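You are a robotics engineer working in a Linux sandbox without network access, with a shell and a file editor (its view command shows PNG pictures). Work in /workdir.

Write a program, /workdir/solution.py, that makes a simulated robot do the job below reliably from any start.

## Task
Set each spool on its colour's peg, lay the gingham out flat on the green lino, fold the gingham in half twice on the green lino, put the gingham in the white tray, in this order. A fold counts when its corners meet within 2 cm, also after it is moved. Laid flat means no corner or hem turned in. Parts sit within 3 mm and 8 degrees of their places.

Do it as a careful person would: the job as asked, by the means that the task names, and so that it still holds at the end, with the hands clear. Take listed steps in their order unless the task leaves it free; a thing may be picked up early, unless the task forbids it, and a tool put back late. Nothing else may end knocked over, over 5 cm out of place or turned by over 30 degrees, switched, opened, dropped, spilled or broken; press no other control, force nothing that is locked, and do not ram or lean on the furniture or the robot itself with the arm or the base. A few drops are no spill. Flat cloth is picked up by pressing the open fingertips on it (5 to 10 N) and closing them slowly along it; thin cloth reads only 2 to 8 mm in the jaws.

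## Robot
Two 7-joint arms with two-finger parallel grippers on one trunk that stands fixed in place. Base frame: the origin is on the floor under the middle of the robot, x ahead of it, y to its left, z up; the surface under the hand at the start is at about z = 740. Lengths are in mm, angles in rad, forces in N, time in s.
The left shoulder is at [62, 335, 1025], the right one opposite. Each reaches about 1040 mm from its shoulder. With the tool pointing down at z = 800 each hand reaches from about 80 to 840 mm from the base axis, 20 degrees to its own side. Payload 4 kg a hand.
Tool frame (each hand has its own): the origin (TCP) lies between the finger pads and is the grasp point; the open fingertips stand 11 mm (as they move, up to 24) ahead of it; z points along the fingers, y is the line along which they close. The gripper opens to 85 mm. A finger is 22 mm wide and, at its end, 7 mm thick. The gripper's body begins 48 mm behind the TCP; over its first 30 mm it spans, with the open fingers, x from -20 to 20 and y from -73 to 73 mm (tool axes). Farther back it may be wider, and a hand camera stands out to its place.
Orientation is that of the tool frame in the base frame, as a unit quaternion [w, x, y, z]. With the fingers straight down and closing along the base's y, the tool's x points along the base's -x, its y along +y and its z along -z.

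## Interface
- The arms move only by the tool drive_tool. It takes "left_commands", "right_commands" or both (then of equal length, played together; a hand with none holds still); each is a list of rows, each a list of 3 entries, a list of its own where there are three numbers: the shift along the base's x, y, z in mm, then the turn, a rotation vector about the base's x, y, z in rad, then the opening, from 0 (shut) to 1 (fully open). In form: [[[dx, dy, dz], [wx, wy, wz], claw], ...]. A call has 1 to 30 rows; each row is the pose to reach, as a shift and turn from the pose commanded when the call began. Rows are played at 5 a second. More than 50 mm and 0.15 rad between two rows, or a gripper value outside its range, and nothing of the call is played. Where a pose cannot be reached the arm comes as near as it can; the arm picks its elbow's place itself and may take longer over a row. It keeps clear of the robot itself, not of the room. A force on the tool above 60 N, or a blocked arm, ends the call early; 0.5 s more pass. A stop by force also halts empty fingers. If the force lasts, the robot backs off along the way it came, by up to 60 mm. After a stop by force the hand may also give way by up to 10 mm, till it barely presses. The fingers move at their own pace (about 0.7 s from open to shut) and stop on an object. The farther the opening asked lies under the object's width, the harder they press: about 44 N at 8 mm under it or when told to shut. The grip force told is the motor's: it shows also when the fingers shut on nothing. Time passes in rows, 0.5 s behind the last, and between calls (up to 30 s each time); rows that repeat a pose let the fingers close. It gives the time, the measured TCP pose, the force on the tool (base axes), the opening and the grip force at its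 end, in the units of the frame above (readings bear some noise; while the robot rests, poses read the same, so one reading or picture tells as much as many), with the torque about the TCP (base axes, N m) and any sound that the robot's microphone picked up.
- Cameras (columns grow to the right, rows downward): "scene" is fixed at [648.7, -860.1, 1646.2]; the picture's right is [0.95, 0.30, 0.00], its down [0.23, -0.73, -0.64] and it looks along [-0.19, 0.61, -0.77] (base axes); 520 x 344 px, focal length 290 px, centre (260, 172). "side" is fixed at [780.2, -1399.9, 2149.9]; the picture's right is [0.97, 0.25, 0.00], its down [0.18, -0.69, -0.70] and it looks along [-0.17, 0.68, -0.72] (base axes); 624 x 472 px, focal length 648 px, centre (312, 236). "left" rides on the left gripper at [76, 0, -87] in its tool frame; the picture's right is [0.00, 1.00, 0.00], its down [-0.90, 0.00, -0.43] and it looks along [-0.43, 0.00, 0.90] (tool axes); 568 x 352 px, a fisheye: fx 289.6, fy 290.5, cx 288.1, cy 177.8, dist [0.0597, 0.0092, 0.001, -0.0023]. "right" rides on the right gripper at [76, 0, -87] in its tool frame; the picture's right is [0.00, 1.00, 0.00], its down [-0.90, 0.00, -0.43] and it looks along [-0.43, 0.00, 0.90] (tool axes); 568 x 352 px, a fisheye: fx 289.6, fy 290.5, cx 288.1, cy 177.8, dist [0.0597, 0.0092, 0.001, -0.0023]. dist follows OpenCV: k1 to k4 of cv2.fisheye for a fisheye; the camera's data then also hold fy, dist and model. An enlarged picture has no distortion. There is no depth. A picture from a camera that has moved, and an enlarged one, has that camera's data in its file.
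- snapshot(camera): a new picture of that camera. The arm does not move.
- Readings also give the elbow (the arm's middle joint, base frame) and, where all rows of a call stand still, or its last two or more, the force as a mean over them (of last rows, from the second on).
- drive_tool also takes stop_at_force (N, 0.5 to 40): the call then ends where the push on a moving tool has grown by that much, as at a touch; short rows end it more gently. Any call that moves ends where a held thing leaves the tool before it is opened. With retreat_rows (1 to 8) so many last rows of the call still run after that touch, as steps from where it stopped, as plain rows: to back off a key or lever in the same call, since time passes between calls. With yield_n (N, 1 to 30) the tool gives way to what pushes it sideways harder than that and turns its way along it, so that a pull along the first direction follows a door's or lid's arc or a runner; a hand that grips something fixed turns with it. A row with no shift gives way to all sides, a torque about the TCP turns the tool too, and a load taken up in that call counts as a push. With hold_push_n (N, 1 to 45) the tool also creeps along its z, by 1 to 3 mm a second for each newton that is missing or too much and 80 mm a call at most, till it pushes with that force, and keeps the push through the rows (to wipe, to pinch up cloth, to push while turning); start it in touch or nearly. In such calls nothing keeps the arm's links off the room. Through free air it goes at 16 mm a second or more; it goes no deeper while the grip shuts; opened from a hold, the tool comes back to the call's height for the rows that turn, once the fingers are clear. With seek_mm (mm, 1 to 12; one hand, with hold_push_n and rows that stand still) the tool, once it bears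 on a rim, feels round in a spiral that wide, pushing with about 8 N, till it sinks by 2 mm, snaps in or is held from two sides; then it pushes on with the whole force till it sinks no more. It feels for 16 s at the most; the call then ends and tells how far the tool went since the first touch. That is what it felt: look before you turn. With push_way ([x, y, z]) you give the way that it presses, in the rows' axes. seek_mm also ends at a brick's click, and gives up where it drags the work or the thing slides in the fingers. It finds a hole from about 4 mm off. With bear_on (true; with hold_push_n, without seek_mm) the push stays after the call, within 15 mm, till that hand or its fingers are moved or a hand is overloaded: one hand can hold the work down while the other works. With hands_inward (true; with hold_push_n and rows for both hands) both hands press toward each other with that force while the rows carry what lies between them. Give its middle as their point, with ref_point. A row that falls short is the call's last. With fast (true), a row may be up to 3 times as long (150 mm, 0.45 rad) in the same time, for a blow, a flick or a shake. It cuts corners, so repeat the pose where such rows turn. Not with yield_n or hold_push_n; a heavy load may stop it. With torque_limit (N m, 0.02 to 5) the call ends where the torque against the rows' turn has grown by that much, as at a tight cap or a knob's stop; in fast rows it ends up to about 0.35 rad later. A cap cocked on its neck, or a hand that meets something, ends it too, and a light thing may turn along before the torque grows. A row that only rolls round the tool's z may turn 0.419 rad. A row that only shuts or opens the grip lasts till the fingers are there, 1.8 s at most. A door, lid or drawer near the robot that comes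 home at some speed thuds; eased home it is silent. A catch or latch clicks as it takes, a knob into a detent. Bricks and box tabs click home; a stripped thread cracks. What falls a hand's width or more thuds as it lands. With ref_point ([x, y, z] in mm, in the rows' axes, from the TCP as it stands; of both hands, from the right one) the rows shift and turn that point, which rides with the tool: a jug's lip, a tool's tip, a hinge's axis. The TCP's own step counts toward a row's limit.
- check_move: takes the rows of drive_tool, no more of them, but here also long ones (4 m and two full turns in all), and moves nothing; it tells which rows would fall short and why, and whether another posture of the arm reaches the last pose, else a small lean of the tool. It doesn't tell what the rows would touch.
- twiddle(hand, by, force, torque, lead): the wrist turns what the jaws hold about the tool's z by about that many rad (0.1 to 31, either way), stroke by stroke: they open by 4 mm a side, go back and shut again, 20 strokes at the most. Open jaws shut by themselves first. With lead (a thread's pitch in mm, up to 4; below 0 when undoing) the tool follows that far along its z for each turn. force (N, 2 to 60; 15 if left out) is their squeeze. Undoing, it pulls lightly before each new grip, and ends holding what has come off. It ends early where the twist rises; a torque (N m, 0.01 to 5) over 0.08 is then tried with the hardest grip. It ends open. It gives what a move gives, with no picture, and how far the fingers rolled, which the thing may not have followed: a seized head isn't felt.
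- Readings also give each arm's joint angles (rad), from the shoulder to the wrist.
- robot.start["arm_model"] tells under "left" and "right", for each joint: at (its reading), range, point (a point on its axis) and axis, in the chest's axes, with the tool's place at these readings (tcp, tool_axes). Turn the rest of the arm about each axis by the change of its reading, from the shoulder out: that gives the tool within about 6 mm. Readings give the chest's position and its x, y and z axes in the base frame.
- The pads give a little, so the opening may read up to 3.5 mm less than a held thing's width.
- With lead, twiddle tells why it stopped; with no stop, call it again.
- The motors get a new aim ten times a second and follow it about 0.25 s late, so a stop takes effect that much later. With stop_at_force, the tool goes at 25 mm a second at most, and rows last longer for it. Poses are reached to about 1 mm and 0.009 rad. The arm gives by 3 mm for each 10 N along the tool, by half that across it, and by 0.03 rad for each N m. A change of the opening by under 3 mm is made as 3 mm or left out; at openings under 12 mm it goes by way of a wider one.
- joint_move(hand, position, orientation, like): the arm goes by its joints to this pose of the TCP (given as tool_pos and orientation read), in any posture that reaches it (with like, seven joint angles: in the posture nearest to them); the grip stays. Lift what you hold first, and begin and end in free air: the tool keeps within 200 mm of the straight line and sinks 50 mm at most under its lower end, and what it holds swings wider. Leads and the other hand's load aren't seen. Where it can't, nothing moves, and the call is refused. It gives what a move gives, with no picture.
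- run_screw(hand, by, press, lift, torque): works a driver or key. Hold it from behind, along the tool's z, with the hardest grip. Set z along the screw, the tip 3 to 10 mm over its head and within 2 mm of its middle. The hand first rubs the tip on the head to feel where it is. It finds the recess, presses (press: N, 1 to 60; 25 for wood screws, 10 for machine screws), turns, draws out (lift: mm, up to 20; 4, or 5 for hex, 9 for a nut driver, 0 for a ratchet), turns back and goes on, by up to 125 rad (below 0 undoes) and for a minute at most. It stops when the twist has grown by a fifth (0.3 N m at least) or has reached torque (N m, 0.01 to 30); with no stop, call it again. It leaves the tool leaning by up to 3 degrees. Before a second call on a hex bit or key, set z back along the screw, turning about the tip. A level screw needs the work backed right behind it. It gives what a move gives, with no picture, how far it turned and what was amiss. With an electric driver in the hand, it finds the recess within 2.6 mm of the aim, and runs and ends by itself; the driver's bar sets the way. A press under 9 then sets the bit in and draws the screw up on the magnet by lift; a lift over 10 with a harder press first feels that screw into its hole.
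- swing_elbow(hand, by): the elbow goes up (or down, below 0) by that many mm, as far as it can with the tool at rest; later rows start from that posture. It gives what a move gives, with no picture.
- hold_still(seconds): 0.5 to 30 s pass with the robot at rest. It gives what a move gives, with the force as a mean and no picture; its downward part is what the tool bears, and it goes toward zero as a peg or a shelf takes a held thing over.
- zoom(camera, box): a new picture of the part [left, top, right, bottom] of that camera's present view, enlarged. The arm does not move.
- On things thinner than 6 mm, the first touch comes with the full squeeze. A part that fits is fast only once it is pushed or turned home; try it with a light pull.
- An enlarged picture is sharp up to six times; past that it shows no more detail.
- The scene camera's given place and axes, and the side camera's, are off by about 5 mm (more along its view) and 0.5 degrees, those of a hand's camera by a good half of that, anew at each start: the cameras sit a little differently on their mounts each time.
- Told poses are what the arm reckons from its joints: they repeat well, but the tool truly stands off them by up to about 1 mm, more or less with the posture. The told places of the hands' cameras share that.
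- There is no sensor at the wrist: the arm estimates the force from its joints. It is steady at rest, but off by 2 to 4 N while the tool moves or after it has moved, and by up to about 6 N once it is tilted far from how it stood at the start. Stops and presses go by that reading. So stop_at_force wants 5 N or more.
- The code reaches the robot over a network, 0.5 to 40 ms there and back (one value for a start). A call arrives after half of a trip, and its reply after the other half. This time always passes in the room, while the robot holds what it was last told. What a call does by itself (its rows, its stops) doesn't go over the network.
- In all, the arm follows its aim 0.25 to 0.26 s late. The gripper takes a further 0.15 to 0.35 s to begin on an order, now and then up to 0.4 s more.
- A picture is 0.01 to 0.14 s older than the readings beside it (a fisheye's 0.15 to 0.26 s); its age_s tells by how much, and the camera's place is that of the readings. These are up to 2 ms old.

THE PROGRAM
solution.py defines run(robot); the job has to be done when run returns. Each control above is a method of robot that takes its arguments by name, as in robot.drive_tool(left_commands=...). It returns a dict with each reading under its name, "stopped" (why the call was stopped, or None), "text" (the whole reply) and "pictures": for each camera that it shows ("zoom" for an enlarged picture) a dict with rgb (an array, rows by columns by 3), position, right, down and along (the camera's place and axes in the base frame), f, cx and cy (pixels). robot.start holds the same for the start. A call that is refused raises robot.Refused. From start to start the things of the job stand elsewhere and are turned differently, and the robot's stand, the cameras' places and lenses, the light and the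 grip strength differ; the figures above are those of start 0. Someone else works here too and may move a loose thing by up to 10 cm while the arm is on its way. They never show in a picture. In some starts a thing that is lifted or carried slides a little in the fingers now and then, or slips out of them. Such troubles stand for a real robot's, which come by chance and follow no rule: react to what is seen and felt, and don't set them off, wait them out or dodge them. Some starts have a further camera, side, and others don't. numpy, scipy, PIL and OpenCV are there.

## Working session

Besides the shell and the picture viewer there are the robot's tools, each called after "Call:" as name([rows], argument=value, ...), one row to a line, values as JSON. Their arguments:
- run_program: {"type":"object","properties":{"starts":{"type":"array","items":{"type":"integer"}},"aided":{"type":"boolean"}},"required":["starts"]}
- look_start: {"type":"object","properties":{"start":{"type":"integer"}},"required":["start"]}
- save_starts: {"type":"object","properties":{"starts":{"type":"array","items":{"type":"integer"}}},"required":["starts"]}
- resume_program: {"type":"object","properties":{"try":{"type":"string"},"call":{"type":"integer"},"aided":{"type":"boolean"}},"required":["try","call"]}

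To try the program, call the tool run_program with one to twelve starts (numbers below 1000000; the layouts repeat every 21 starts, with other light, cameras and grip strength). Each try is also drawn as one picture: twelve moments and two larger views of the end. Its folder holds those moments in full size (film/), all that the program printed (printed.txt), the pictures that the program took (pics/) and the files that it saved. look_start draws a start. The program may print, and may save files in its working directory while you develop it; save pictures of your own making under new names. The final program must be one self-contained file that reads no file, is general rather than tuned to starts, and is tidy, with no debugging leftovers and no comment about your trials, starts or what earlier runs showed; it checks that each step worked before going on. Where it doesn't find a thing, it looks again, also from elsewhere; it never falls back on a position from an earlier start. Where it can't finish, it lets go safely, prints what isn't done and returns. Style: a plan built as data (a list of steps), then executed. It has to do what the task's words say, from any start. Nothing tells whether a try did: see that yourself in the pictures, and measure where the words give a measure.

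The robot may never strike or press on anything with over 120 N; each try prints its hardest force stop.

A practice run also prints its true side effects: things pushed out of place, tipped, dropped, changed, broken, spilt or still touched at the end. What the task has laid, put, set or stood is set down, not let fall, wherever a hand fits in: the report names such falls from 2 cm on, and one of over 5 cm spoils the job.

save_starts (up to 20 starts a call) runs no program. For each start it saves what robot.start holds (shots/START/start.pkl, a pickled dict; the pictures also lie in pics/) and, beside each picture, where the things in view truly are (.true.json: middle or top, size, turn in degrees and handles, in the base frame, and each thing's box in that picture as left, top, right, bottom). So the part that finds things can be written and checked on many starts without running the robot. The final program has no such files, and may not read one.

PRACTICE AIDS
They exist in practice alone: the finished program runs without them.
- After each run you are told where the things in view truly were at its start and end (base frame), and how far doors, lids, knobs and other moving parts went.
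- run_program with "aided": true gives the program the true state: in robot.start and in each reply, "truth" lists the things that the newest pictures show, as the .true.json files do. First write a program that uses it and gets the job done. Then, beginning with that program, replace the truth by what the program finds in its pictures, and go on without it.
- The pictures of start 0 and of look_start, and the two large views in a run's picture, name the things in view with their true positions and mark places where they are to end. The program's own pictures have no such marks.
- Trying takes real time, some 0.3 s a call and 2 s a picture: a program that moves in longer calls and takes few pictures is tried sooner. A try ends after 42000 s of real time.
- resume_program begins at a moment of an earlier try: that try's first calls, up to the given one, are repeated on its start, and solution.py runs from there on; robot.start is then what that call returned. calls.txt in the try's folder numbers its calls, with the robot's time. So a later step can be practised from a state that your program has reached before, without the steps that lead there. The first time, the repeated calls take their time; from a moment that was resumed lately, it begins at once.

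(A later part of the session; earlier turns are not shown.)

View /workdir/view/m.png

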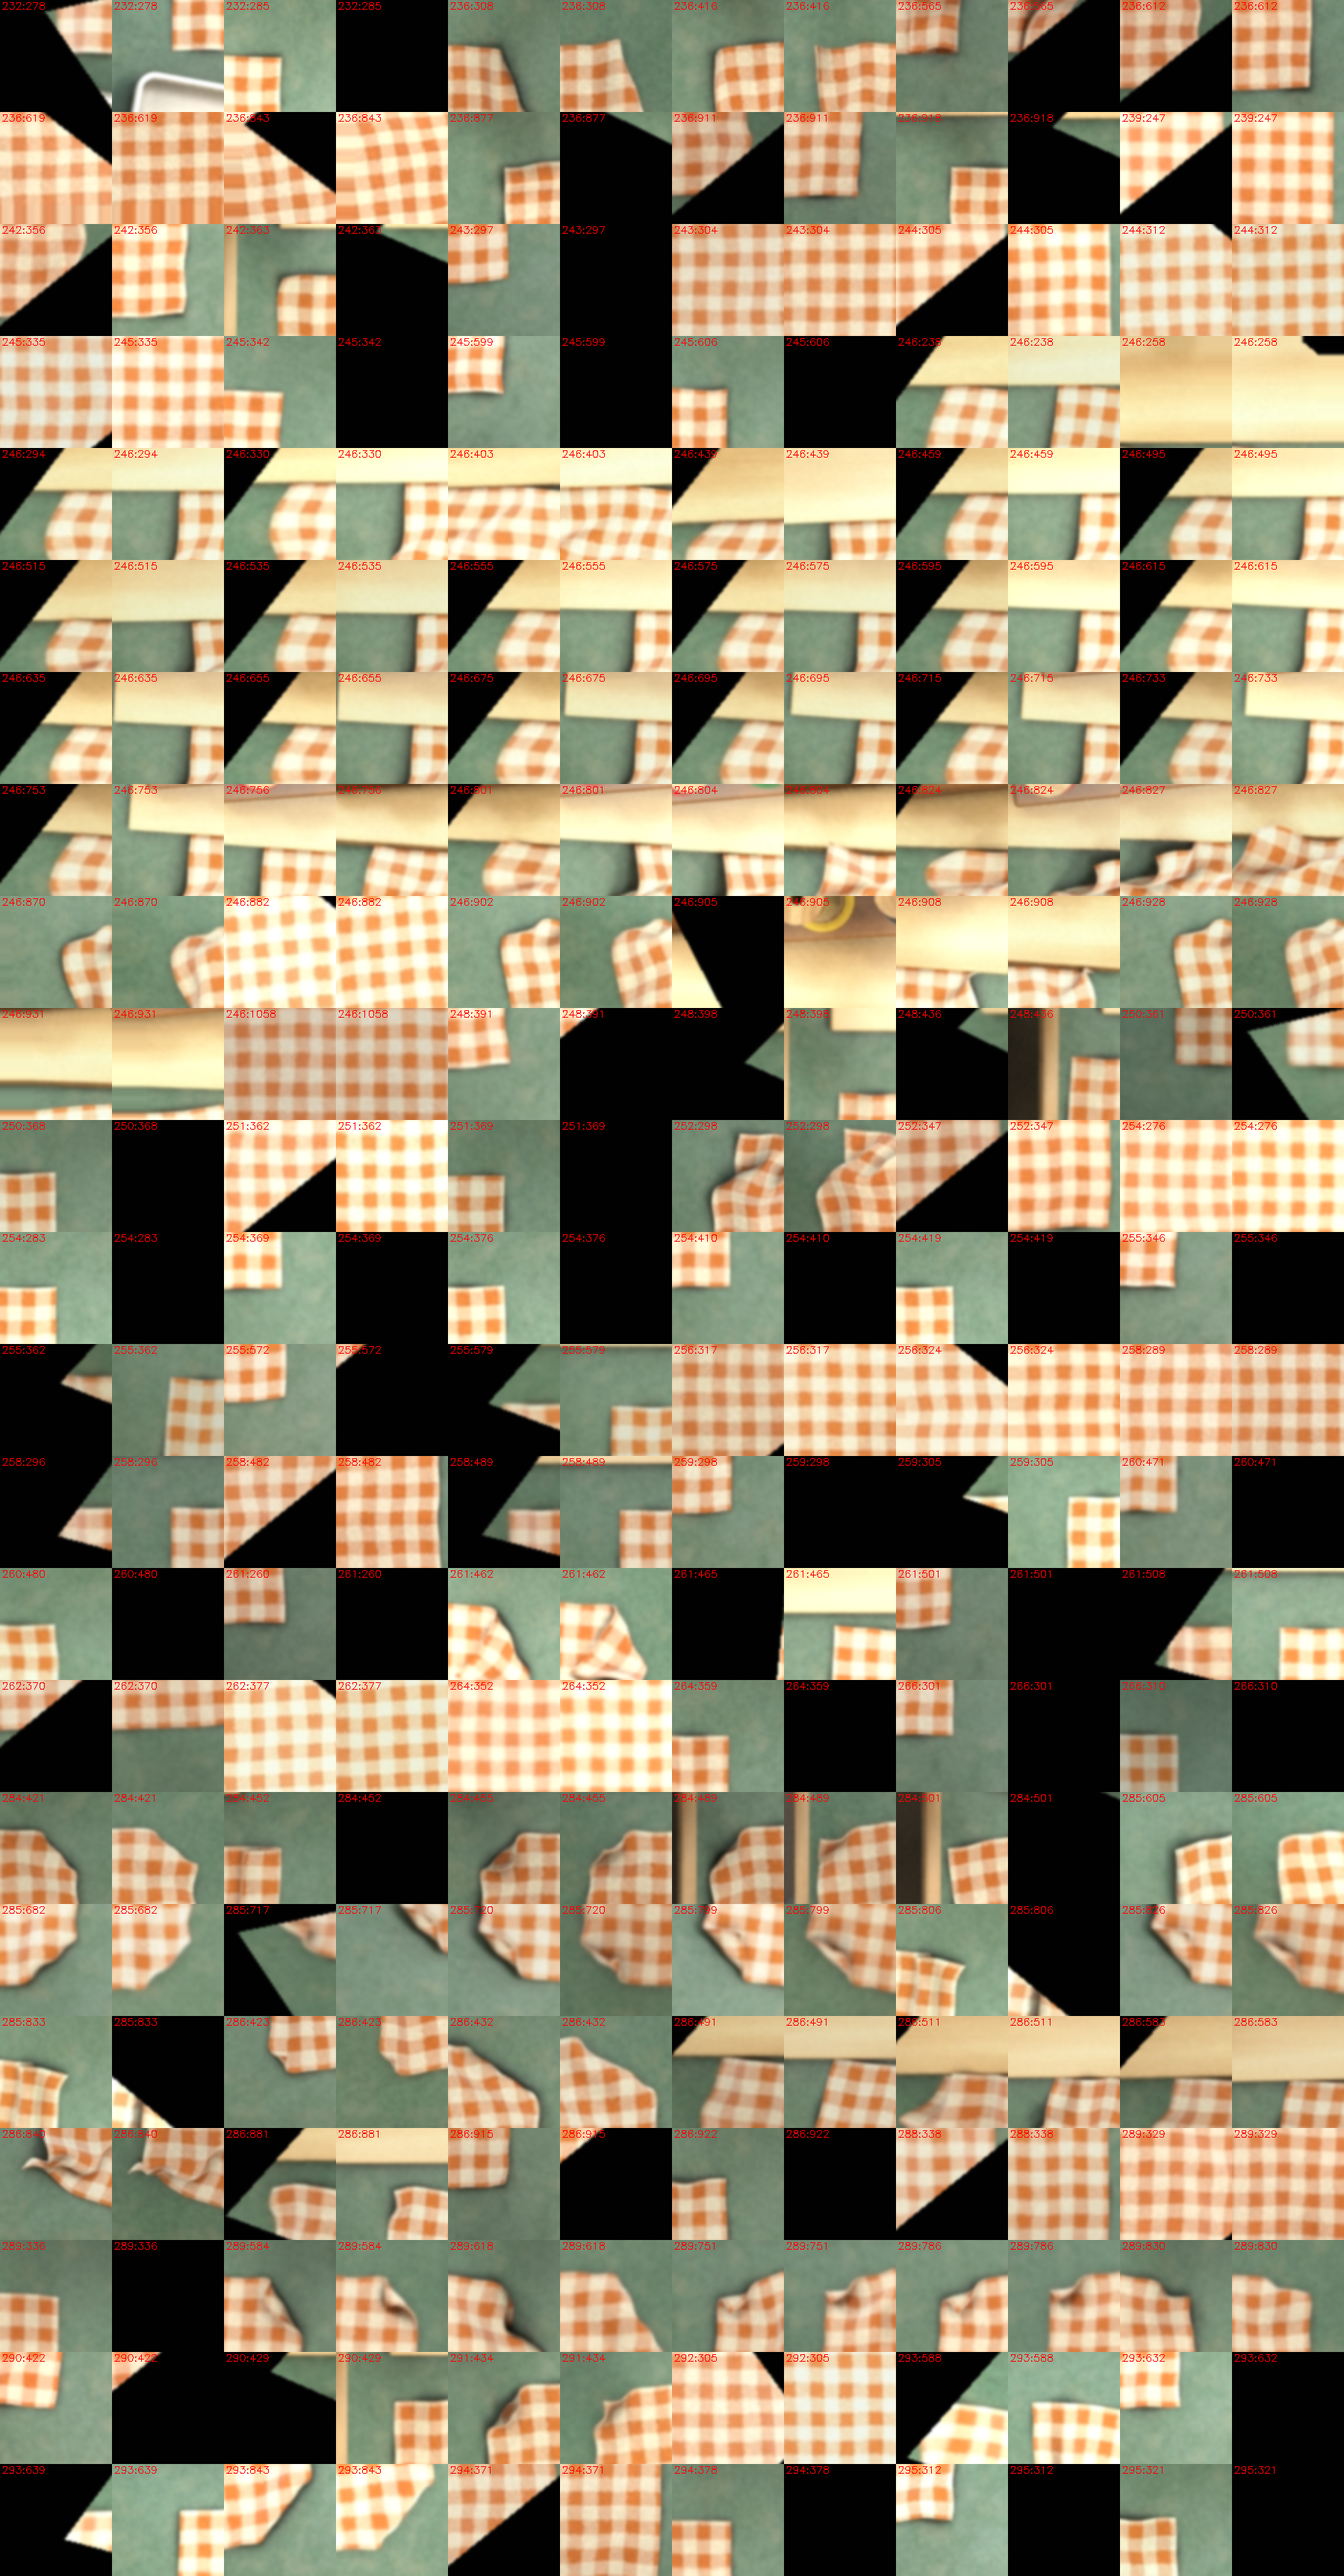

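```bash
cd /workdir && wc -l dev/{motion,see,seecloth,bench,spools,tray,cloth,fold,plan}.py && cat dev/cloth.py
```

```text
   193 dev/motion.py
   368 dev/see.py
   166 dev/seecloth.py
   191 dev/bench.py
   327 dev/spools.py
    71 dev/tray.py
   474 dev/cloth.py
   293 dev/fold.py
    48 dev/plan.py
  2131 total


# ---------------------------------------------------------------- the cloth

PINCH_WIDTH, PINCH_PUSH = 40.0, 6.0
SIDE_WIDTH, SIDE_HOLD = 35.0, 30.5
LANDING = ((44, 0.4), (33, 0.4), (24, 0.4), (14, 0.24), (5, 0.0))
GOOD_CORNER, PATIENCE = 0.15, 6
EAR_CUT, EAR_CARRY = 8.5, 175.0
FACING_YAWS = {"left": np.pi / 2, "right": 3 * np.pi / 2}


def yaw_along(hand, way):
    """The yaw at which the fingers close along this way, so that it points to the other hand at a yaw of pi."""
    return np.pi + wrap(heading(way) + side_of(hand) * np.pi / 2)


def over_table(xy, yaw, width=PINCH_WIDTH):
    return Pose(at(xy, TABLE + tip_ahead(width) + 7), yaw, width=width)


def fingertips(pose):
    return pose.p + tip_ahead(0) * pose.axes[:, 2]


def by_fingertips(point, yaw, lean=(0.0, 0.0), hand=None):
    """The pose with the shut fingertips at this point; for a given hand, leaning as that one needs to reach it."""
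    pose = Pose(point, yaw, lean, 0)
    pose = pose.shifted(point - fingertips(pose))
    pose = reachable(hand, pose) if hand else pose
    return pose.shifted(point - fingertips(pose))


def arms_apart(poses):
    """How far each hand is from the other arm, seen from above."""
    return min(np.linalg.norm(np.linspace(SHOULDER[hand], poses[hand].p, 40)[:, :2] - poses[other(hand)].p[:2], axis=1).min()
               for hand in HANDS)


class Cloth:
    """Lays the gingham out flat."""

    def __init__(self, bench, spools, tray):
        self.bench, self.arms, self.spools, self.tray = bench, bench.arms, spools, tray
        self.place = self.strip = self.far_end = self.wood = self.levels = self.view = self.sheet = None
        self.last_way, self.false_push = 1, 0.0

    def choose_place(self):
        """Looks the table over and finds the widest strip of free lino."""
        self.bench.survey()
        view = self.bench.table
        cloth = view.gingham()
        bare = view.grown(view.grown(view.lino | view.grown(cloth, 12), 12), -12)
        ys, x = view.xy[:, 0, 1], 510.0
        blocked = ys[np.any(~bare & (abs(view.xy[..., 0] - x) < SIDE / 2), 1)]
        room = abs(ys[:, None] - blocked).min(1) - SIDE / 2
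        y = ys[np.argmax(np.minimum(room, 50) - 0.1 * abs(ys))]
        self.place, self.strip = np.array([x, y]), (blocked[blocked < y].max(), blocked[blocked > y].min())
        ahead = ~bare & (abs(view.xy[..., 1] - y) < SIDE / 2 - 20) & (view.xy[..., 0] > x + SIDE / 2)
        self.far_end = np.min(view.xy[ahead, 0] - 30, initial=780)
        if self.wood is None:
            self.wood = view.grown(view.grown(~view.lino & ~view.grown(cloth, 20), -3), 4)
        board = view.box(self.spools.board, self.spools.way, 170, 95)
        floors = board | view.box(self.tray.middle, self.tray.way, TRAY_INSIDE, TRAY_INSIDE)
        things = view.grown(view.grown(self.wood & ~board, -6), 4) & ~view.grown(floors, -4)
        self.levels = {TABLE + 35: view.distance(things),
                       STAND_TOP + SPOOL_LENGTH + 2: view.distance(view.box(self.spools.stand, self.spools.way, 152, 32))}
        print(stamp(), "place", self.place, self.strip, 0, self.far_end)  # dev

    def make_room(self):
        """Slides the tray a little way off if the cloth would hardly fit beside it."""
        self.tray.find()
        self.choose_place()
        lacking = SIDE + 85 - (self.strip[1] - self.strip[0])
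        if lacking > 15 and not self.tray.slid:
            self.tray.slide(min(lacking, TRAY_PLAY))
            self.tray.find()
            self.wood = None
            self.choose_place()
        print(stamp(), "tray", self.tray.middle, np.degrees(heading(self.tray.way)), TRUTH.get("white tray"))  # dev

    def read(self, pictures, middle, half=330):
        self.view = view = Map(pictures, TABLE + 2, middle, half)
        outlines = view.outlines(view.gingham(self.bench.table.at(self.wood, view.xy) > 0.5))
        if not outlines or area(outlines[0]) < (np.min(half) / 3.5) ** 2:
            raise Trouble("the gingham is not in sight")
        corners = find_corners(view, outlines[0])
        show(view, outlines[0], corners)  # dev
        return outlines[0], corners

    def inspect(self, middle):
        """The outline and corners of the cloth that lies about there, seen with both hands."""
        pictures = self.bench.look_with_both([middle + [0, 115 * side_of(hand)] for hand in HANDS], 470)
        return self.read(align(pictures, middle), middle)

    def find(self):
        """The outline and corners of the cloth, wherever on the table it lies."""
        with contextlib.suppress(Trouble):
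            outline, corners = self.inspect(self.place)
            if abs(outline - self.place).max() < 300:
                return outline, corners
        self.choose_place()
        return self.read(self.bench.overview, (540, -85), np.array([400, 640]))

    def straddles(self, pose):
        """Whether the fingertips would press on the board's edge, and drag it as they close."""
        rim = pose.p[:2] + lattice((-15, 15), np.linspace(-1, 1, 5) * (pose.width / 2 + 10)) @ pose.axes[:2, :2].T
        return len({self.spools.off_board(xy).any() for xy in rim}) > 1

    def hem_pose(self, hand, hem, abreast=False):
        """The pose just over the cloth in which the fingers close along the hem; abreast, with the camera over the cloth."""
        pose = over_table(hem.xy + FROM_HEM * hem.inward, yaw_along(hand, hem.along))
        if abreast:
            pose = over_table(hem.xy + 12 * hem.inward + (SIDE_HOLD - FROM_SIDE) * hem.along,
                              easy_yaw(hand, hem.xy, heading(-hem.inward), 2 * np.pi), SIDE_WIDTH)
        return self.off_the_edge(pose, hem.inward)

    def off_the_edge(self, pose, inward):
        """The pose, a little farther into the cloth if that takes the fingertips off the board's edge."""
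        trials = (pose.shifted(at(deeper * inward, 0)) for deeper in range(0, 21, 2))
        return next((trial for trial in trials if not self.straddles(trial)), pose)

    def can_pinch(self, hand, pose):
        return in_reach(hand, pose, 20) and abs(pose.yaw - mid_yaw(hand, pose.p)) < 2.6 \
            and clearance(self.bench.table, self.levels, pose) > 0 and not self.straddles(pose)

    def bear(self, paths, push):
        """Takes the hands through these poses while they press down."""
        self.arms.move(paths, step=8, hold_push_n=push + self.false_push, push_way=[0, 0, -1])

    def press(self, hands, push):
        """Lowers the hands till they feel that much more push than they seem to feel in free air."""
        arms = self.arms
        self.false_push = float(np.clip(max(arms.force(hand)[2] for hand in hands), 0, 2.5))
        for sink in (4, 0, 0, 0):
            self.bear({hand: [arms.pose(hand).shifted(-sink * UP)] * 4 for hand in hands}, push)
            if min(arms.force(hand)[2] for hand in hands) > push + self.false_push - 2:
                break

    def gather(self, poses):
        """Presses the open fingertips on the cloth, shuts them and lifts a little."""
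        self.bench.travel_both(poses)
        self.press(poses, PINCH_PUSH)
        self.bear({hand: [self.arms.pose(hand).but(width=0)] for hand in poses}, PINCH_PUSH)
        self.rise(poses, 28)
        state("pinched")  # dev
        return self.holds(poses)

    def put_back(self, poses):
        """Lowers what the fingers have gathered and draws it flat again by opening them."""
        self.arms.move({hand: [pose.but(width=0)] for hand, pose in poses.items()}, step=15)
        self.press(poses, PINCH_PUSH)
        self.bear({hand: [self.arms.pose(hand).but(width=pose.width + 2)] for hand, pose in poses.items()}, PINCH_PUSH)
        self.rise(poses, 20)

    def pinch(self, poses):
        if not self.gather(poses):
            self.put_back(poses)
            raise Trouble("the fingers missed the cloth")

    def rise(self, hands, by):
        self.arms.move({hand: [self.arms.pose(hand).shifted(by * UP)] for hand in hands}, step=28)

    def holds(self, hands):
        return all(self.arms.opening(hand) > 0.9 for hand in hands)

    def check_hold(self, hands):
        if not self.holds(hands):
            raise Trouble("the cloth is not in the fingers")

    def take_hems(self, hems):
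        """Looks at each hand's place on a hem from close by and pinches it."""
        abreast = len(hems) > 1
        self.bench.travel_both({hand: eye_pose(hand, hem.xy, 240, self.hem_pose(hand, hem, True).yaw if abreast else None)
                                for hand, hem in hems.items()})
        poses = {}
        for hand, hem in hems.items():
            found = [h for c in self.read([self.bench.picture(hand)], hem.xy, 130)[1] for h in c.hems
                     if norm(h.xy - hem.xy) < 25 and min(h.along @ hem.along, h.inward @ hem.inward) > 0.7]
            view = self.view
            if not found and view.at(view.warmth, hem.xy + FROM_HEM * hem.inward) < 0.11:
                raise Trouble("a corner is no longer where it was seen")
            poses[hand] = self.hem_pose(hand, min(found or [hem], key=lambda h: norm(h.xy - hem.xy)), abreast)
        self.pinch(poses)

    def release(self, hands):
        self.arms.grip({hand: PINCH_WIDTH for hand in hands})
        self.rise(hands, 55)
        state("released")  # dev

    def brush_down(self, hands, way, lift=-1):
        """Opens the hands and tips over, that way, the edge that stood between their fingers."""
        arms = self.arms
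        arms.grip({hand: 24 for hand in hands})
        arms.move({hand: [arms.pose(hand).shifted(at(out * way, rise)) for out, rise in ((30, lift), (36, 21 + lift), (36, 60))]
                   for hand in hands}, step=12)

    def let_go(self):
        """Lays down on the lino whatever the hands still hold, opens them and lifts them clear."""
        arms = self.arms
        holders = [hand for hand in HANDS if arms.asked[hand] == 0 and self.holds([hand])]
        for hand in HANDS:
            if hand not in holders[:1]:
                arms.grip({hand: 50})
                self.bench.lift_clear(hand)
        for hand in holders[:1]:
            with contextlib.suppress(Trouble):
                self.trail(hand)
            arms.grip({hand: 50})
        self.bench.go_home()

    def lane(self, hand):
        return self.place + [-200, -130 * side_of(hand)], self.place + [165, 25 + 180 * side_of(hand)]

    def trail(self, hand):
        """Lifts the held cloth till it hangs free and lays it out behind the hand."""
        self.bench.park(other(hand))
        first, last = self.lane(hand)
        now, yaw = self.arms.pose(hand), yaw_along(hand, first - last)
        lift = [now.but(p=at(now.p, TABLE + 200)), Pose(at((now.p[:2] + self.place) / 2, TABLE + 450), now.yaw, width=0),
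                Pose(at(first, TABLE + 470), yaw, width=0)]
        self.bench.go(hand, *[reachable(hand, pose) for pose in lift], step=35)
        self.arms.rest(1.0)
        lay = [Pose(at(first + t * (last - first), TABLE + z), yaw, width=0) for t, z in ((0.35, 300), (0.7, 130), (1, 60))]
        self.bench.go(hand, *[reachable(hand, pose) for pose in lay], step=28)
        state("trailed")  # dev
        self.check_hold([hand])

    def shake_out(self, outline):
        """Takes the heap by its top and draws it out, so that a corner trails behind."""
        view, middle = self.view, centroid(outline)
        inside = view.xy[view.grown(view.filled(outline), -15)][::23]
        options = ((hand, reachable(hand, over_table(xy, mid_yaw(hand, xy), 50)))
                   for xy in sorted(inside, key=lambda xy: norm(xy - middle))
                   for hand in sorted(HANDS, key=lambda h: norm(xy - SHOULDER[h][:2])))
        hand, pose = next((option for option in options if self.can_pinch(*option)), (None, None))
        if not hand:
            raise Trouble("the gingham is out of reach")
        self.bench.park(other(hand))
        self.bench.travel(hand, pose.shifted((20 if area(outline) < 0.35 * SIDE ** 2 else 6) * UP))
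        self.arms.grip({hand: 0})
        state("heap")  # dev
        if self.arms.opening(hand) < 1:
            self.arms.grip({hand: pose.width})
            self.pinch({hand: pose})
        return hand

    def abreast(self, middle, z, gap, yaws=None, turn=np.pi / 2):
        """Poses of the shut hands that far apart on a level line."""
        poses = {hand: Pose(at(middle + side_of(hand) * gap / 2 * toward(turn), TABLE + z),
                            yaws[hand] if yaws else np.pi, width=0) for hand in HANDS}
        return {hand: reachable(hand, within_reach(hand, pose)) for hand, pose in poses.items()}

    def move_abreast(self, stages, **options):
        self.bench.move({hand: [stage[hand] for stage in stages] for hand in HANDS}, **options)

    def gap(self):
        return norm(self.arms.pose("left").p - self.arms.pose("right").p)

    def hang(self, goal, height, yaws=None):
        """Lifts the cloth by both hands and brings them side by side over the goal."""
        now = {hand: self.arms.pose(hand) for hand in HANDS}
        line, middle = now["left"].p - now["right"].p, (now["left"].p + now["right"].p)[:2] / 2
        turn = wrap(np.pi / 2 - heading(line))
        self.move_abreast([self.abreast(middle + t * (goal - middle), z * height, norm(line[:2]) - 4,
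                                        {h: now[h].yaw + t * ((yaws[h] if yaws else np.pi) - now[h].yaw) for h in HANDS},
                                        heading(line) + t * turn)
                           for t, z in ((0, 0.33), (0.2, 0.66), (0.5, 0.95), (0.75, 1), (1, 1))], step=35)

    def draw_taut(self, middle, height, most, yaws=None):
        """Draws the hands apart till the cloth between them is taut; tells how far apart they are then."""
        for _ in range(4):
            goal = self.abreast(middle, height, max(self.gap(), most), yaws)
            free = self.arms.move({hand: [goal[hand]] for hand in HANDS}, stop_at_force=7)
            pull = (self.arms.force("right") - self.arms.force("left"))[1] / 2
            print("  stretch", round(self.gap()), round(pull, 1))  # dev
            if free or pull > 2.5:
                break
        state("taut")  # dev
        self.check_hold(HANDS)
        return self.gap() - (0 if free else 7)

    def spread(self):
        """Hangs the cloth between the hands and lays it down behind them; tells how far apart they are."""
        end = self.place[0] + SIDE / 2 - 18
        start = np.array([end - 467, self.place[1]])
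        self.hang(start, 385)
        gap = self.draw_taut(start, 385, 440)
        aside = max(gap - SIDE, 0) / 2
        self.move_abreast([self.abreast(start + [x, y], z, gap) for x, y, z in
                           ((0, 0, 368), (100, 0, 316), (422, aside, 64), (467, aside, 59))], step=25)
        state("laid")  # dev
        return gap

    def lay_by_sides(self, hems, over=False):
        """Hangs the cloth by two opposite hems, lays it down, turned over if asked, and strokes the held pleat flat."""
        arms, way = self.arms, np.sign(hems["left"].along[0]) * (1 if over else -1)
        yaws = FACING_YAWS
        end = self.place + [12 + way * (SIDE / 2 - 50), 0]
        start = np.array([np.clip(end[0] - way * 440, 215, self.far_end), end[1]])
        self.take_hems(hems)
        self.hang(start, 355, yaws)
        gap = self.draw_taut(start, 355, max(self.gap() + 6, SIDE - 28), yaws)

        def stage(xy, tips, tilt=0.0):
            poses = self.abreast(xy, tips + tip_ahead(0), gap, yaws)
            shift = tip_ahead(0) * np.array([-way * np.sin(tilt), 0, np.cos(tilt) - 1])
            return {hand: pose.but(lean=[way * tilt, 0]).shifted(shift) if tilt else pose for hand, pose in poses.items()}

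        landing = [stage(end, 12)] if over else [stage(end, tips, tilt) for tips, tilt in LANDING]
        self.move_abreast([stage(start, 314), stage(start + [way * 105, 0], 276), stage(end - [way * 40, 0], 50),
                           landing[0]], step=25)
        if over:
            self.brush_down(HANDS, np.array([way, 0]))
        else:
            self.move_abreast(landing[1:], step=10)
            self.press(HANDS, PINCH_PUSH)
            self.bear({hand: [arms.pose(hand).but(width=SIDE_WIDTH + 4)] for hand in HANDS}, PINCH_PUSH)
            self.bear({hand: [arms.pose(hand).shifted([way * 25, 0, 0])] for hand in HANDS}, 4)
            self.rise(HANDS, 55)
        self.last_way = way
        state("smoothed")  # dev

    def next_corner(self, holder, aim, adjacent):
        """Takes, with the free hand, the best corner of the cloth that trails behind the holder."""
        free, held = other(holder), self.arms.pose(holder)
        yaw = yaw_along(free, held.p[:2] - aim)
        options = []
        for corner in self.read([self.bench.look(free, aim, 430, yaw + np.pi / 2, WIDE)], aim, 300)[1]:
            distance = norm(corner.xy - held.p[:2])
            for hem in corner.hems:
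                pose = self.hem_pose(free, hem)
                if corner.angle < 2.4 and self.can_pinch(free, pose) and arms_apart({free: pose, holder: held}) > 165:
                    neighbour = (235 < distance < 345) * (0.5 if adjacent else 0.2 * (corner.quality > GOOD_CORNER))
                    merit = min(corner.quality, 0.45) + neighbour + distance / 4000
                    options.append((merit + 0.02 * hem.along @ unit(held.p[:2] - hem.xy), corner, hem))
        if not options:
            raise Trouble("no second corner is free")
        _, corner, hem = max(options, key=lambda option: option[0])
        print("  next", corner.xy, round(corner.quality, 2), round(norm(corner.xy - held.p[:2])))  # dev
        self.take_hems({free: hem})

    def open_out(self, holder, by_corner):
        """Opens the held cloth out, taking corner after corner with the free hand till two of them share a hem."""
        spread = False
        for _ in range(5):
            if not spread:
                self.trail(holder)
            aim = self.place + [-40, 0] if spread else np.mean(self.lane(holder), 0) + [-50, -45 * side_of(holder)]
            self.next_corner(holder, aim, spread)
            spread, by_corner = by_corner, True
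            if spread and self.spread() < 350:
                break
            self.release([holder])
            holder = other(holder)
        self.release([hand for hand in HANDS if self.arms.asked[hand] == 0])

    def best_pair(self, outline, corners, way):
        """Places on two opposite hems that the hands can take together, rather at the end that trails on that way; or None."""
        pairs, open_share = [], area(outline) / SIDE ** 2
        for left, right in itertools.permutations(corners, 2):
            line, front = left.xy - right.xy, (left.hem_toward(right.xy), right.hem_toward(left.xy))
            hems = {hand: corner.hems[corner.hems[0] is hem] for hand, corner, hem in zip(HANDS, (left, right), front)}
            worse, better = sorted((left.quality, right.quality))
            shared = min(-front[0].along @ unit(line), front[1].along @ unit(line), front[0].inward @ front[1].inward)
            square = min(-side_of(hand) * hem.inward @ unit(line) for hand, hem in hems.items())
            one_tucked = better > 0.5 and shared > 0.5 and min(square, hems["left"].along @ hems["right"].along) > 0.92
            if (shared > 0.85 and square > 0.7 or one_tucked) and (worse > 0.2 or open_share > 0.65) \
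                    and 270 < norm(line) < SIDE + 25 and unit(line)[1] > 0.6 \
                    and all(self.can_pinch(hand, self.hem_pose(hand, hem, True)) for hand, hem in hems.items()):
                merit = worse + 2 * min(square, 0.96) + min(norm(line), SIDE) / 200 + 0.3 * way * hems["left"].along[0]
                pairs.append((merit, hems))
        return max(pairs, key=lambda pair: pair[0])[1] if pairs else None

    def bend_back(self, hand, ear):
        """Shuts on a standing ear, turns its corner over onto the cloth, which bends the crease the other way, and returns it."""
        yaw, turn = easy_yaw(hand, ear.xy, heading(ear.inward) + np.pi / 2), 2 * wrap(heading(ear.diagonal) - heading(ear.inward))
        arc = [by_fingertips(at(ear.xy + t * EAR_CARRY * ear.diagonal, TABLE + height), yaw + t * turn, hand=hand)
               for t, height in ((0, 3), (0.14, 28), (0.34, 50), (0.63, 45), (0.86, 18), (1, 5))]
        self.bench.travel_both({hand: arc[0].but(width=PINCH_WIDTH)})
        eye(self.bench, hand, FINGERTIPS)  # dev
        self.arms.grip({hand: 0})
        state("ear held"); eye(self.bench, hand, FINGERTIPS)  # dev
        self.bench.go(hand, *arc[1:], step=15)
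        state("ear over"); eye(self.bench, hand, FINGERTIPS)  # dev
        self.bench.go(hand, *arc[-2:0:-1], arc[0].shifted(at(-3 * ear.diagonal, 3)), step=15)
        state("ear back"); eye(self.bench, hand, FINGERTIPS)  # dev
        self.brush_down([hand], -ear.inward)
        state("ear left")  # dev

    def see_ear(self, hand, index, from_outside=True):
        """Looks at one of the sheet's corners along its diagonal."""
        corner, ahead, _, behind = np.roll(self.sheet.corners, -index, 0)
        ways = [unit(ahead - corner), unit(behind - corner)]
        diagonal = unit(sum(ways))
        depth, slant = (30, 0.3) if from_outside else (80, -0.45)
        yaw = side_of(hand) * np.pi / 4 if from_outside and diagonal[0] > 0 else None
        self.bench.untwist()
        picture = self.bench.look(hand, corner + depth * diagonal, 300, yaw, WIDE, slant * diagonal)
        ear = Ear(self.read([picture], corner + 70 * diagonal, 115)[0], corner, ways)
        note_ear(ear, ways, picture)  # dev
        return ear

    def mend_corner(self, index, idle):
        """Bends the corner back if a small part of it is creased or a larger one stands up; tells whether it lies flat then."""
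        hand = "left" if self.sheet.corners[index, 1] > self.sheet.middle[1] else "right"
        self.bench.park(other(hand))
        ear, before = self.see_ear(hand, index), 45.0
        while EAR_CUT < ear.cut < before - 3:
            if ear.cut > 17 and self.see_ear(hand, index, False).cut > (0.6 + 0.08 * idle) * ear.cut:
                break
            self.bend_back(hand, ear)
            ear, before = self.see_ear(hand, index), ear.cut
        return ear.cut <= EAR_CUT

    def measure(self):
        self.bench.untwist()
        outline, corners = self.find()
        self.sheet = Sheet(outline)
        print("  sheet", self.sheet.sides, round(self.sheet.flaw, 1), round(self.sheet.area / SIDE ** 2, 3))  # dev
        return outline, corners

    def take_stock(self, idle):
        """Mends the cloth's corners if it lies open; gives its outline, its corners and those that stay turned in."""
        outline, corners = self.measure()
        sheet = self.sheet
        if not sheet.is_open():
            return outline, corners, []
        sound = [corner.xy for corner in corners if corner.quality > 0.65 and not sheet.is_flat()]
        turned_in = [sheet.corners[index] for index in np.argsort(sheet.corners[:, 1])
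                     if not is_near(sheet.corners[index], sound, 15) and not self.mend_corner(index, idle)]
        return *self.measure(), turned_in

    def lay_again(self, outline, corners, turned_in):
        """Lays the cloth by a hem, if one can be taken; turns it over if trailing has not opened a corner that lies under it."""
        sheet, way = self.sheet, self.last_way
        over = sheet.is_whole() and any(way * (corner - sheet.middle)[0] < 0 for corner in turned_in)
        pair = self.best_pair(outline, corners, -way if over else way)
        if pair:
            self.lay_by_sides(pair, over and way * pair["left"].along[0] < 0)
        return bool(pair)

    def open_anew(self, outline, corners, choice):
        """Opens the cloth out from one of its corners, or from its top if none shows."""
        self.last_way = 1
        singles = [(hand, hem) for c in corners if c.quality > GOOD_CORNER for hem in c.hems
                   for hand in sorted(HANDS, key=lambda h: -side_of(h) * (c.xy - self.place)[1])
                   if self.can_pinch(hand, self.hem_pose(hand, hem))]
        if not singles:
            return self.open_out(self.shake_out(outline), False)
        hand, hem = singles[choice % len(singles)]
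        self.bench.park(other(hand))
        self.take_hems({hand: hem})
        self.open_out(hand, True)

    def lay_flat(self):
        """Lays the cloth down by a hem again and again; where that gains nothing, opens it out anew."""
        self.last_way, widest, idle, attempt = 1, 0, 0, 0
        while not self.bench.is_late():
            attempt += 1
            try:
                outline, corners, turned_in = self.take_stock(idle)
                if self.sheet.is_flat() and not turned_in:
                    return
                far_off = 1 if self.sheet.is_open() and self.sheet.is_whole() else 2 if widest > 0.9 * SIDE ** 2 else 3
                idle = 0 if self.sheet.area > 1.015 * widest else idle + far_off
                widest = max(widest, self.sheet.area)
                if idle >= PATIENCE or not self.lay_again(outline, corners, turned_in):
                    widest = 0
                    self.open_anew(outline, corners, attempt if idle else 0)
            except Trouble as trouble:
                print(f"gingham: {trouble}; looking again")
                self.let_go()
        raise Trouble("the gingham does not lie flat")
```

```bash
cd /workdir && cat dev/seecloth.py
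```

```text
# ---------------------------------------------------------------- finding the cloth

SIDE, CHECK = 360.0, 21.7
FROM_SIDE, FROM_HEM = 45.0, 10.0
SEAM_PLAY = 10


class Hem:
    """A place at the cloth's edge, the way the edge runs there and the way into the cloth."""

    def __init__(self, xy, along, inward):
        self.xy, self.along, self.inward = xy, along, inward


class Corner:
    """A tip of an outline, its angle, the edges near it, and how much it looks like a flat true corner (0 to 1)."""

    def __init__(self, xy, angle, hems, quality):
        self.xy, self.angle, self.hems, self.quality = xy, angle, hems, quality

    def hem_toward(self, xy):
        return max(self.hems, key=lambda hem: hem.along @ (xy - self.xy))


def align(pictures, middle):
    """Shifts two pictures so that they agree along their seam, which runs along x through this place."""
    wide, narrow = (Map([picture], TABLE + 2, middle, np.array([220, 30]) + play).saturation
                    for picture, play in zip(pictures, (SEAM_PLAY, 0)))
    _, likeness, _, best = cv2.minMaxLoc(cv2.matchTemplate(wide, narrow, cv2.TM_CCOEFF_NORMED))
    FIT[:] = [likeness, *np.subtract(best, SEAM_PLAY)]  # dev
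    for picture, share in zip(pictures, (-0.5, 0.5)):
        picture.eye = picture.eye + share * (likeness > 0.7) * at(np.subtract(best, SEAM_PLAY), 0)
    return pictures


def evenly(outline):
    """The outline as smooth points a millimetre apart, counterclockwise."""
    closed = np.vstack([outline, outline[:1]])
    closed[:-1] = np.mean([np.roll(outline, k, 0) for k in range(-2, 3)], 0)
    closed[-1] = closed[0]
    run = np.concatenate([[0], np.cumsum(np.linalg.norm(np.diff(closed, axis=0), axis=1))])
    points = np.column_stack([np.interp(np.arange(0, run[-1]), run, closed[:, i]) for i in (0, 1)])
    return points if cv2.contourArea(points.astype(np.float32), oriented=True) > 0 else points[::-1]


def fit_edge(points):
    """The middle of the points, the way they run and how far they stray from that line."""
    middle = points.mean(0)
    _, spread, axes = np.linalg.svd(points - middle, full_matrices=False)
    return middle, axes[0] * np.sign(axes[0] @ (points[-1] - points[0])), spread[1] / np.sqrt(len(points))


def crossing(a, e, b, f):
    """Where the line through a along e meets the line through b along f."""
    return a + e * np.linalg.lstsq(np.column_stack([e, -f]), b - a, rcond=None)[0][0]


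def tint_at(view, places):
    tint = view.at(np.log(view.rgb[..., 0] / view.rgb[..., 2]), places)
    return tint - tint.mean()


def checks_along(view, xy, edges):
    """The share of the pattern at a corner that is made up of stripes along its two edges."""
    places = lattice(*[np.arange(3, 44)] * 2)
    tint = tint_at(view, xy + places @ np.array(edges))
    powers = [max(abs(np.mean(tint * np.exp(2j * np.pi * places[:, i] / (CHECK * k)))) ** 2 for k in (0.89, 0.945, 1))
              for i in (0, 1)]
    return 4 * np.sqrt(powers[0] * powers[1]) / max(tint.var(), 1e-4)


def stripes(view, xy, way, inward, depth):
    """The stripes that run inward from this place, as a wave along that way: 1j if one begins there, -1j if one ends."""
    places = lattice(np.linspace(-CHECK, CHECK, 44, endpoint=False), np.arange(4, depth))
    return np.mean(tint_at(view, xy + places @ np.array([way, inward])) * np.exp(2j * np.pi * places[:, 0] / CHECK))


def find_corners(view, outline):
    """The outline's tips, those most like a true corner first."""
    points = evenly(outline)
    ahead, behind = (np.roll(points, k, 0) - points for k in (-22, 22))
    angle = np.arctan2(ahead[:, 0] * behind[:, 1] - ahead[:, 1] * behind[:, 0], np.sum(ahead * behind, 1)) % (2 * np.pi)
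    sharpest = np.min([np.roll(angle, k) for k in range(-22, 23)], 0)
    corners = []
    for i in np.flatnonzero((angle <= sharpest) & (angle < 2.6)):
        def edges(first, last):
            return [fit_edge(points[(i + s * np.arange(first, last)) % len(points)]) for s in (1, -1)]

        (a, e, stray_e), (b, f, stray_f) = edges(7, 44)
        meet = crossing(a, e, b, f)
        blunt = np.linalg.norm(points - meet, axis=1).min()
        xy = meet if blunt < 7 else points[i]
        shape = np.exp(-(e @ f / 0.45) ** 2 - (max(stray_e, stray_f) / 2.5) ** 2 - (max(blunt - 2.5, 0) / 5) ** 2)
        beside = lattice([-9], np.arange(-9, 30, 3))
        free = view.at(view.seen & (view.warmth < 0.11), xy + np.vstack([beside, beside[:, ::-1]]) @ np.array([e, f]))
        hems = [Hem(middle + way * (FROM_SIDE - (middle - xy) @ way), way, s * across(way))
                for s, (middle, way, _) in zip((1, -1), edges(20, 75))]
        corners.append(Corner(xy, angle[i], hems, shape * free.mean() ** 2 * checks_along(view, xy, (e, f))))
    return sorted(corners, key=lambda corner: -corner.quality)


class Sheet:
    """The four-sided figure that fits an outline, and how far the outline falls short of it."""

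    def __init__(self, outline):
        points = evenly(outline)
        self.frame = cv2.boxPoints(cv2.minAreaRect(points.astype(np.float32))).astype(float)
        corners = np.array(sorted(self.frame, key=lambda corner: heading(corner - points.mean(0))))
        for band in (40, 15, 8):
            lines = []
            for a, b in zip(corners, np.roll(corners, -1, 0)):
                along, inside = (points - a) @ (b - a) / norm(b - a) ** 2, (points - a) @ across(unit(b - a))
                near = (abs(along - 0.5) < 0.42) & (abs(inside) < band)
                lines.append(fit_edge(points[near])[:2] if near.sum() > 30 else (a, unit(b - a)))
            corners = np.array([crossing(*lines[i - 1], *lines[i]) for i in range(4)])
        self.outline, self.corners, self.middle, self.area = outline, corners, corners.mean(0), area(outline)
        self.sides = np.linalg.norm(np.roll(corners, -1, 0) - corners, axis=1)
        rims = [np.linspace(corners[i - 1], corners[i], 80) for i in range(4)]
        self.flaw = -min(cv2.pointPolygonTest(points.astype(np.float32), tuple(p), True) for p in np.vstack(rims))

    def is_open(self):
        return self.sides.min() > SIDE - 50 and self.area > 0.92 * SIDE ** 2 and self.flaw < 45

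    def is_whole(self):
        return self.sides.min() > SIDE - 12 and self.sides.mean() > SIDE

    def is_flat(self):
        skew = np.ptp(np.linalg.norm(self.corners[:2] - self.corners[2:], axis=1))
        return self.is_whole() and self.flaw < 9 and skew < 15 and 1.003 < self.area / SIDE ** 2 < 1.1

    def corner(self, way):
        return self.corners[np.argmax(self.corners @ way)]

    def bluntness(self, way):
        """How far the outline stays from that corner of the smallest rectangle round it."""
        return np.linalg.norm(self.outline - self.frame[np.argmax(self.frame @ way)], axis=1).min()

    def edge_middles(self, way):
        """The middles of the four edges, counterclockwise from the one that lies that way."""
        middles = (self.corners + np.roll(self.corners, -1, 0)) / 2
        return np.roll(middles, -np.argmax(middles @ way), 0)

    def extent(self, way):
        """The lengths of the two sides that run most nearly that way."""
        first = np.argmax((np.roll(self.corners, -1, 0) - self.corners) @ way / self.sides)
        return self.sides[[first, first - 2]]


class Ear:
    """A corner seen from close by: how much of it is cut off, where the crease lies and the way into the cloth there."""

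    def __init__(self, outline, corner, ways):
        points, lines = evenly(outline), []
        for way in ways:
            near = (abs((points - corner) @ way - 100) < 45) & (abs((points - corner) @ across(way)) < 12)
            middle, run = fit_edge(points[near])[:2] if near.sum() > 50 else (corner, way)
            lines.append((middle, unit(run * (run @ way))))
        self.tip, self.diagonal = crossing(*lines[0], *lines[1]), unit(sum(ways))
        self.cut = -cv2.pointPolygonTest(points.astype(np.float32), tuple(self.tip), True)
        inside = (points - self.tip) @ np.linalg.inv([way for _, way in lines])
        crease = points[(inside.min(1) > 2.5) & (inside.max(1) < 12 + 2.5 * self.cut)]
        middle, run = fit_edge(crease)[:2] if len(crease) > 8 else (self.tip + self.cut * self.diagonal, across(self.diagonal))
        self.inward = unit(across(run) * (across(run) @ self.diagonal))
        self.xy = self.tip + self.inward * ((middle - self.tip) @ self.inward)
```

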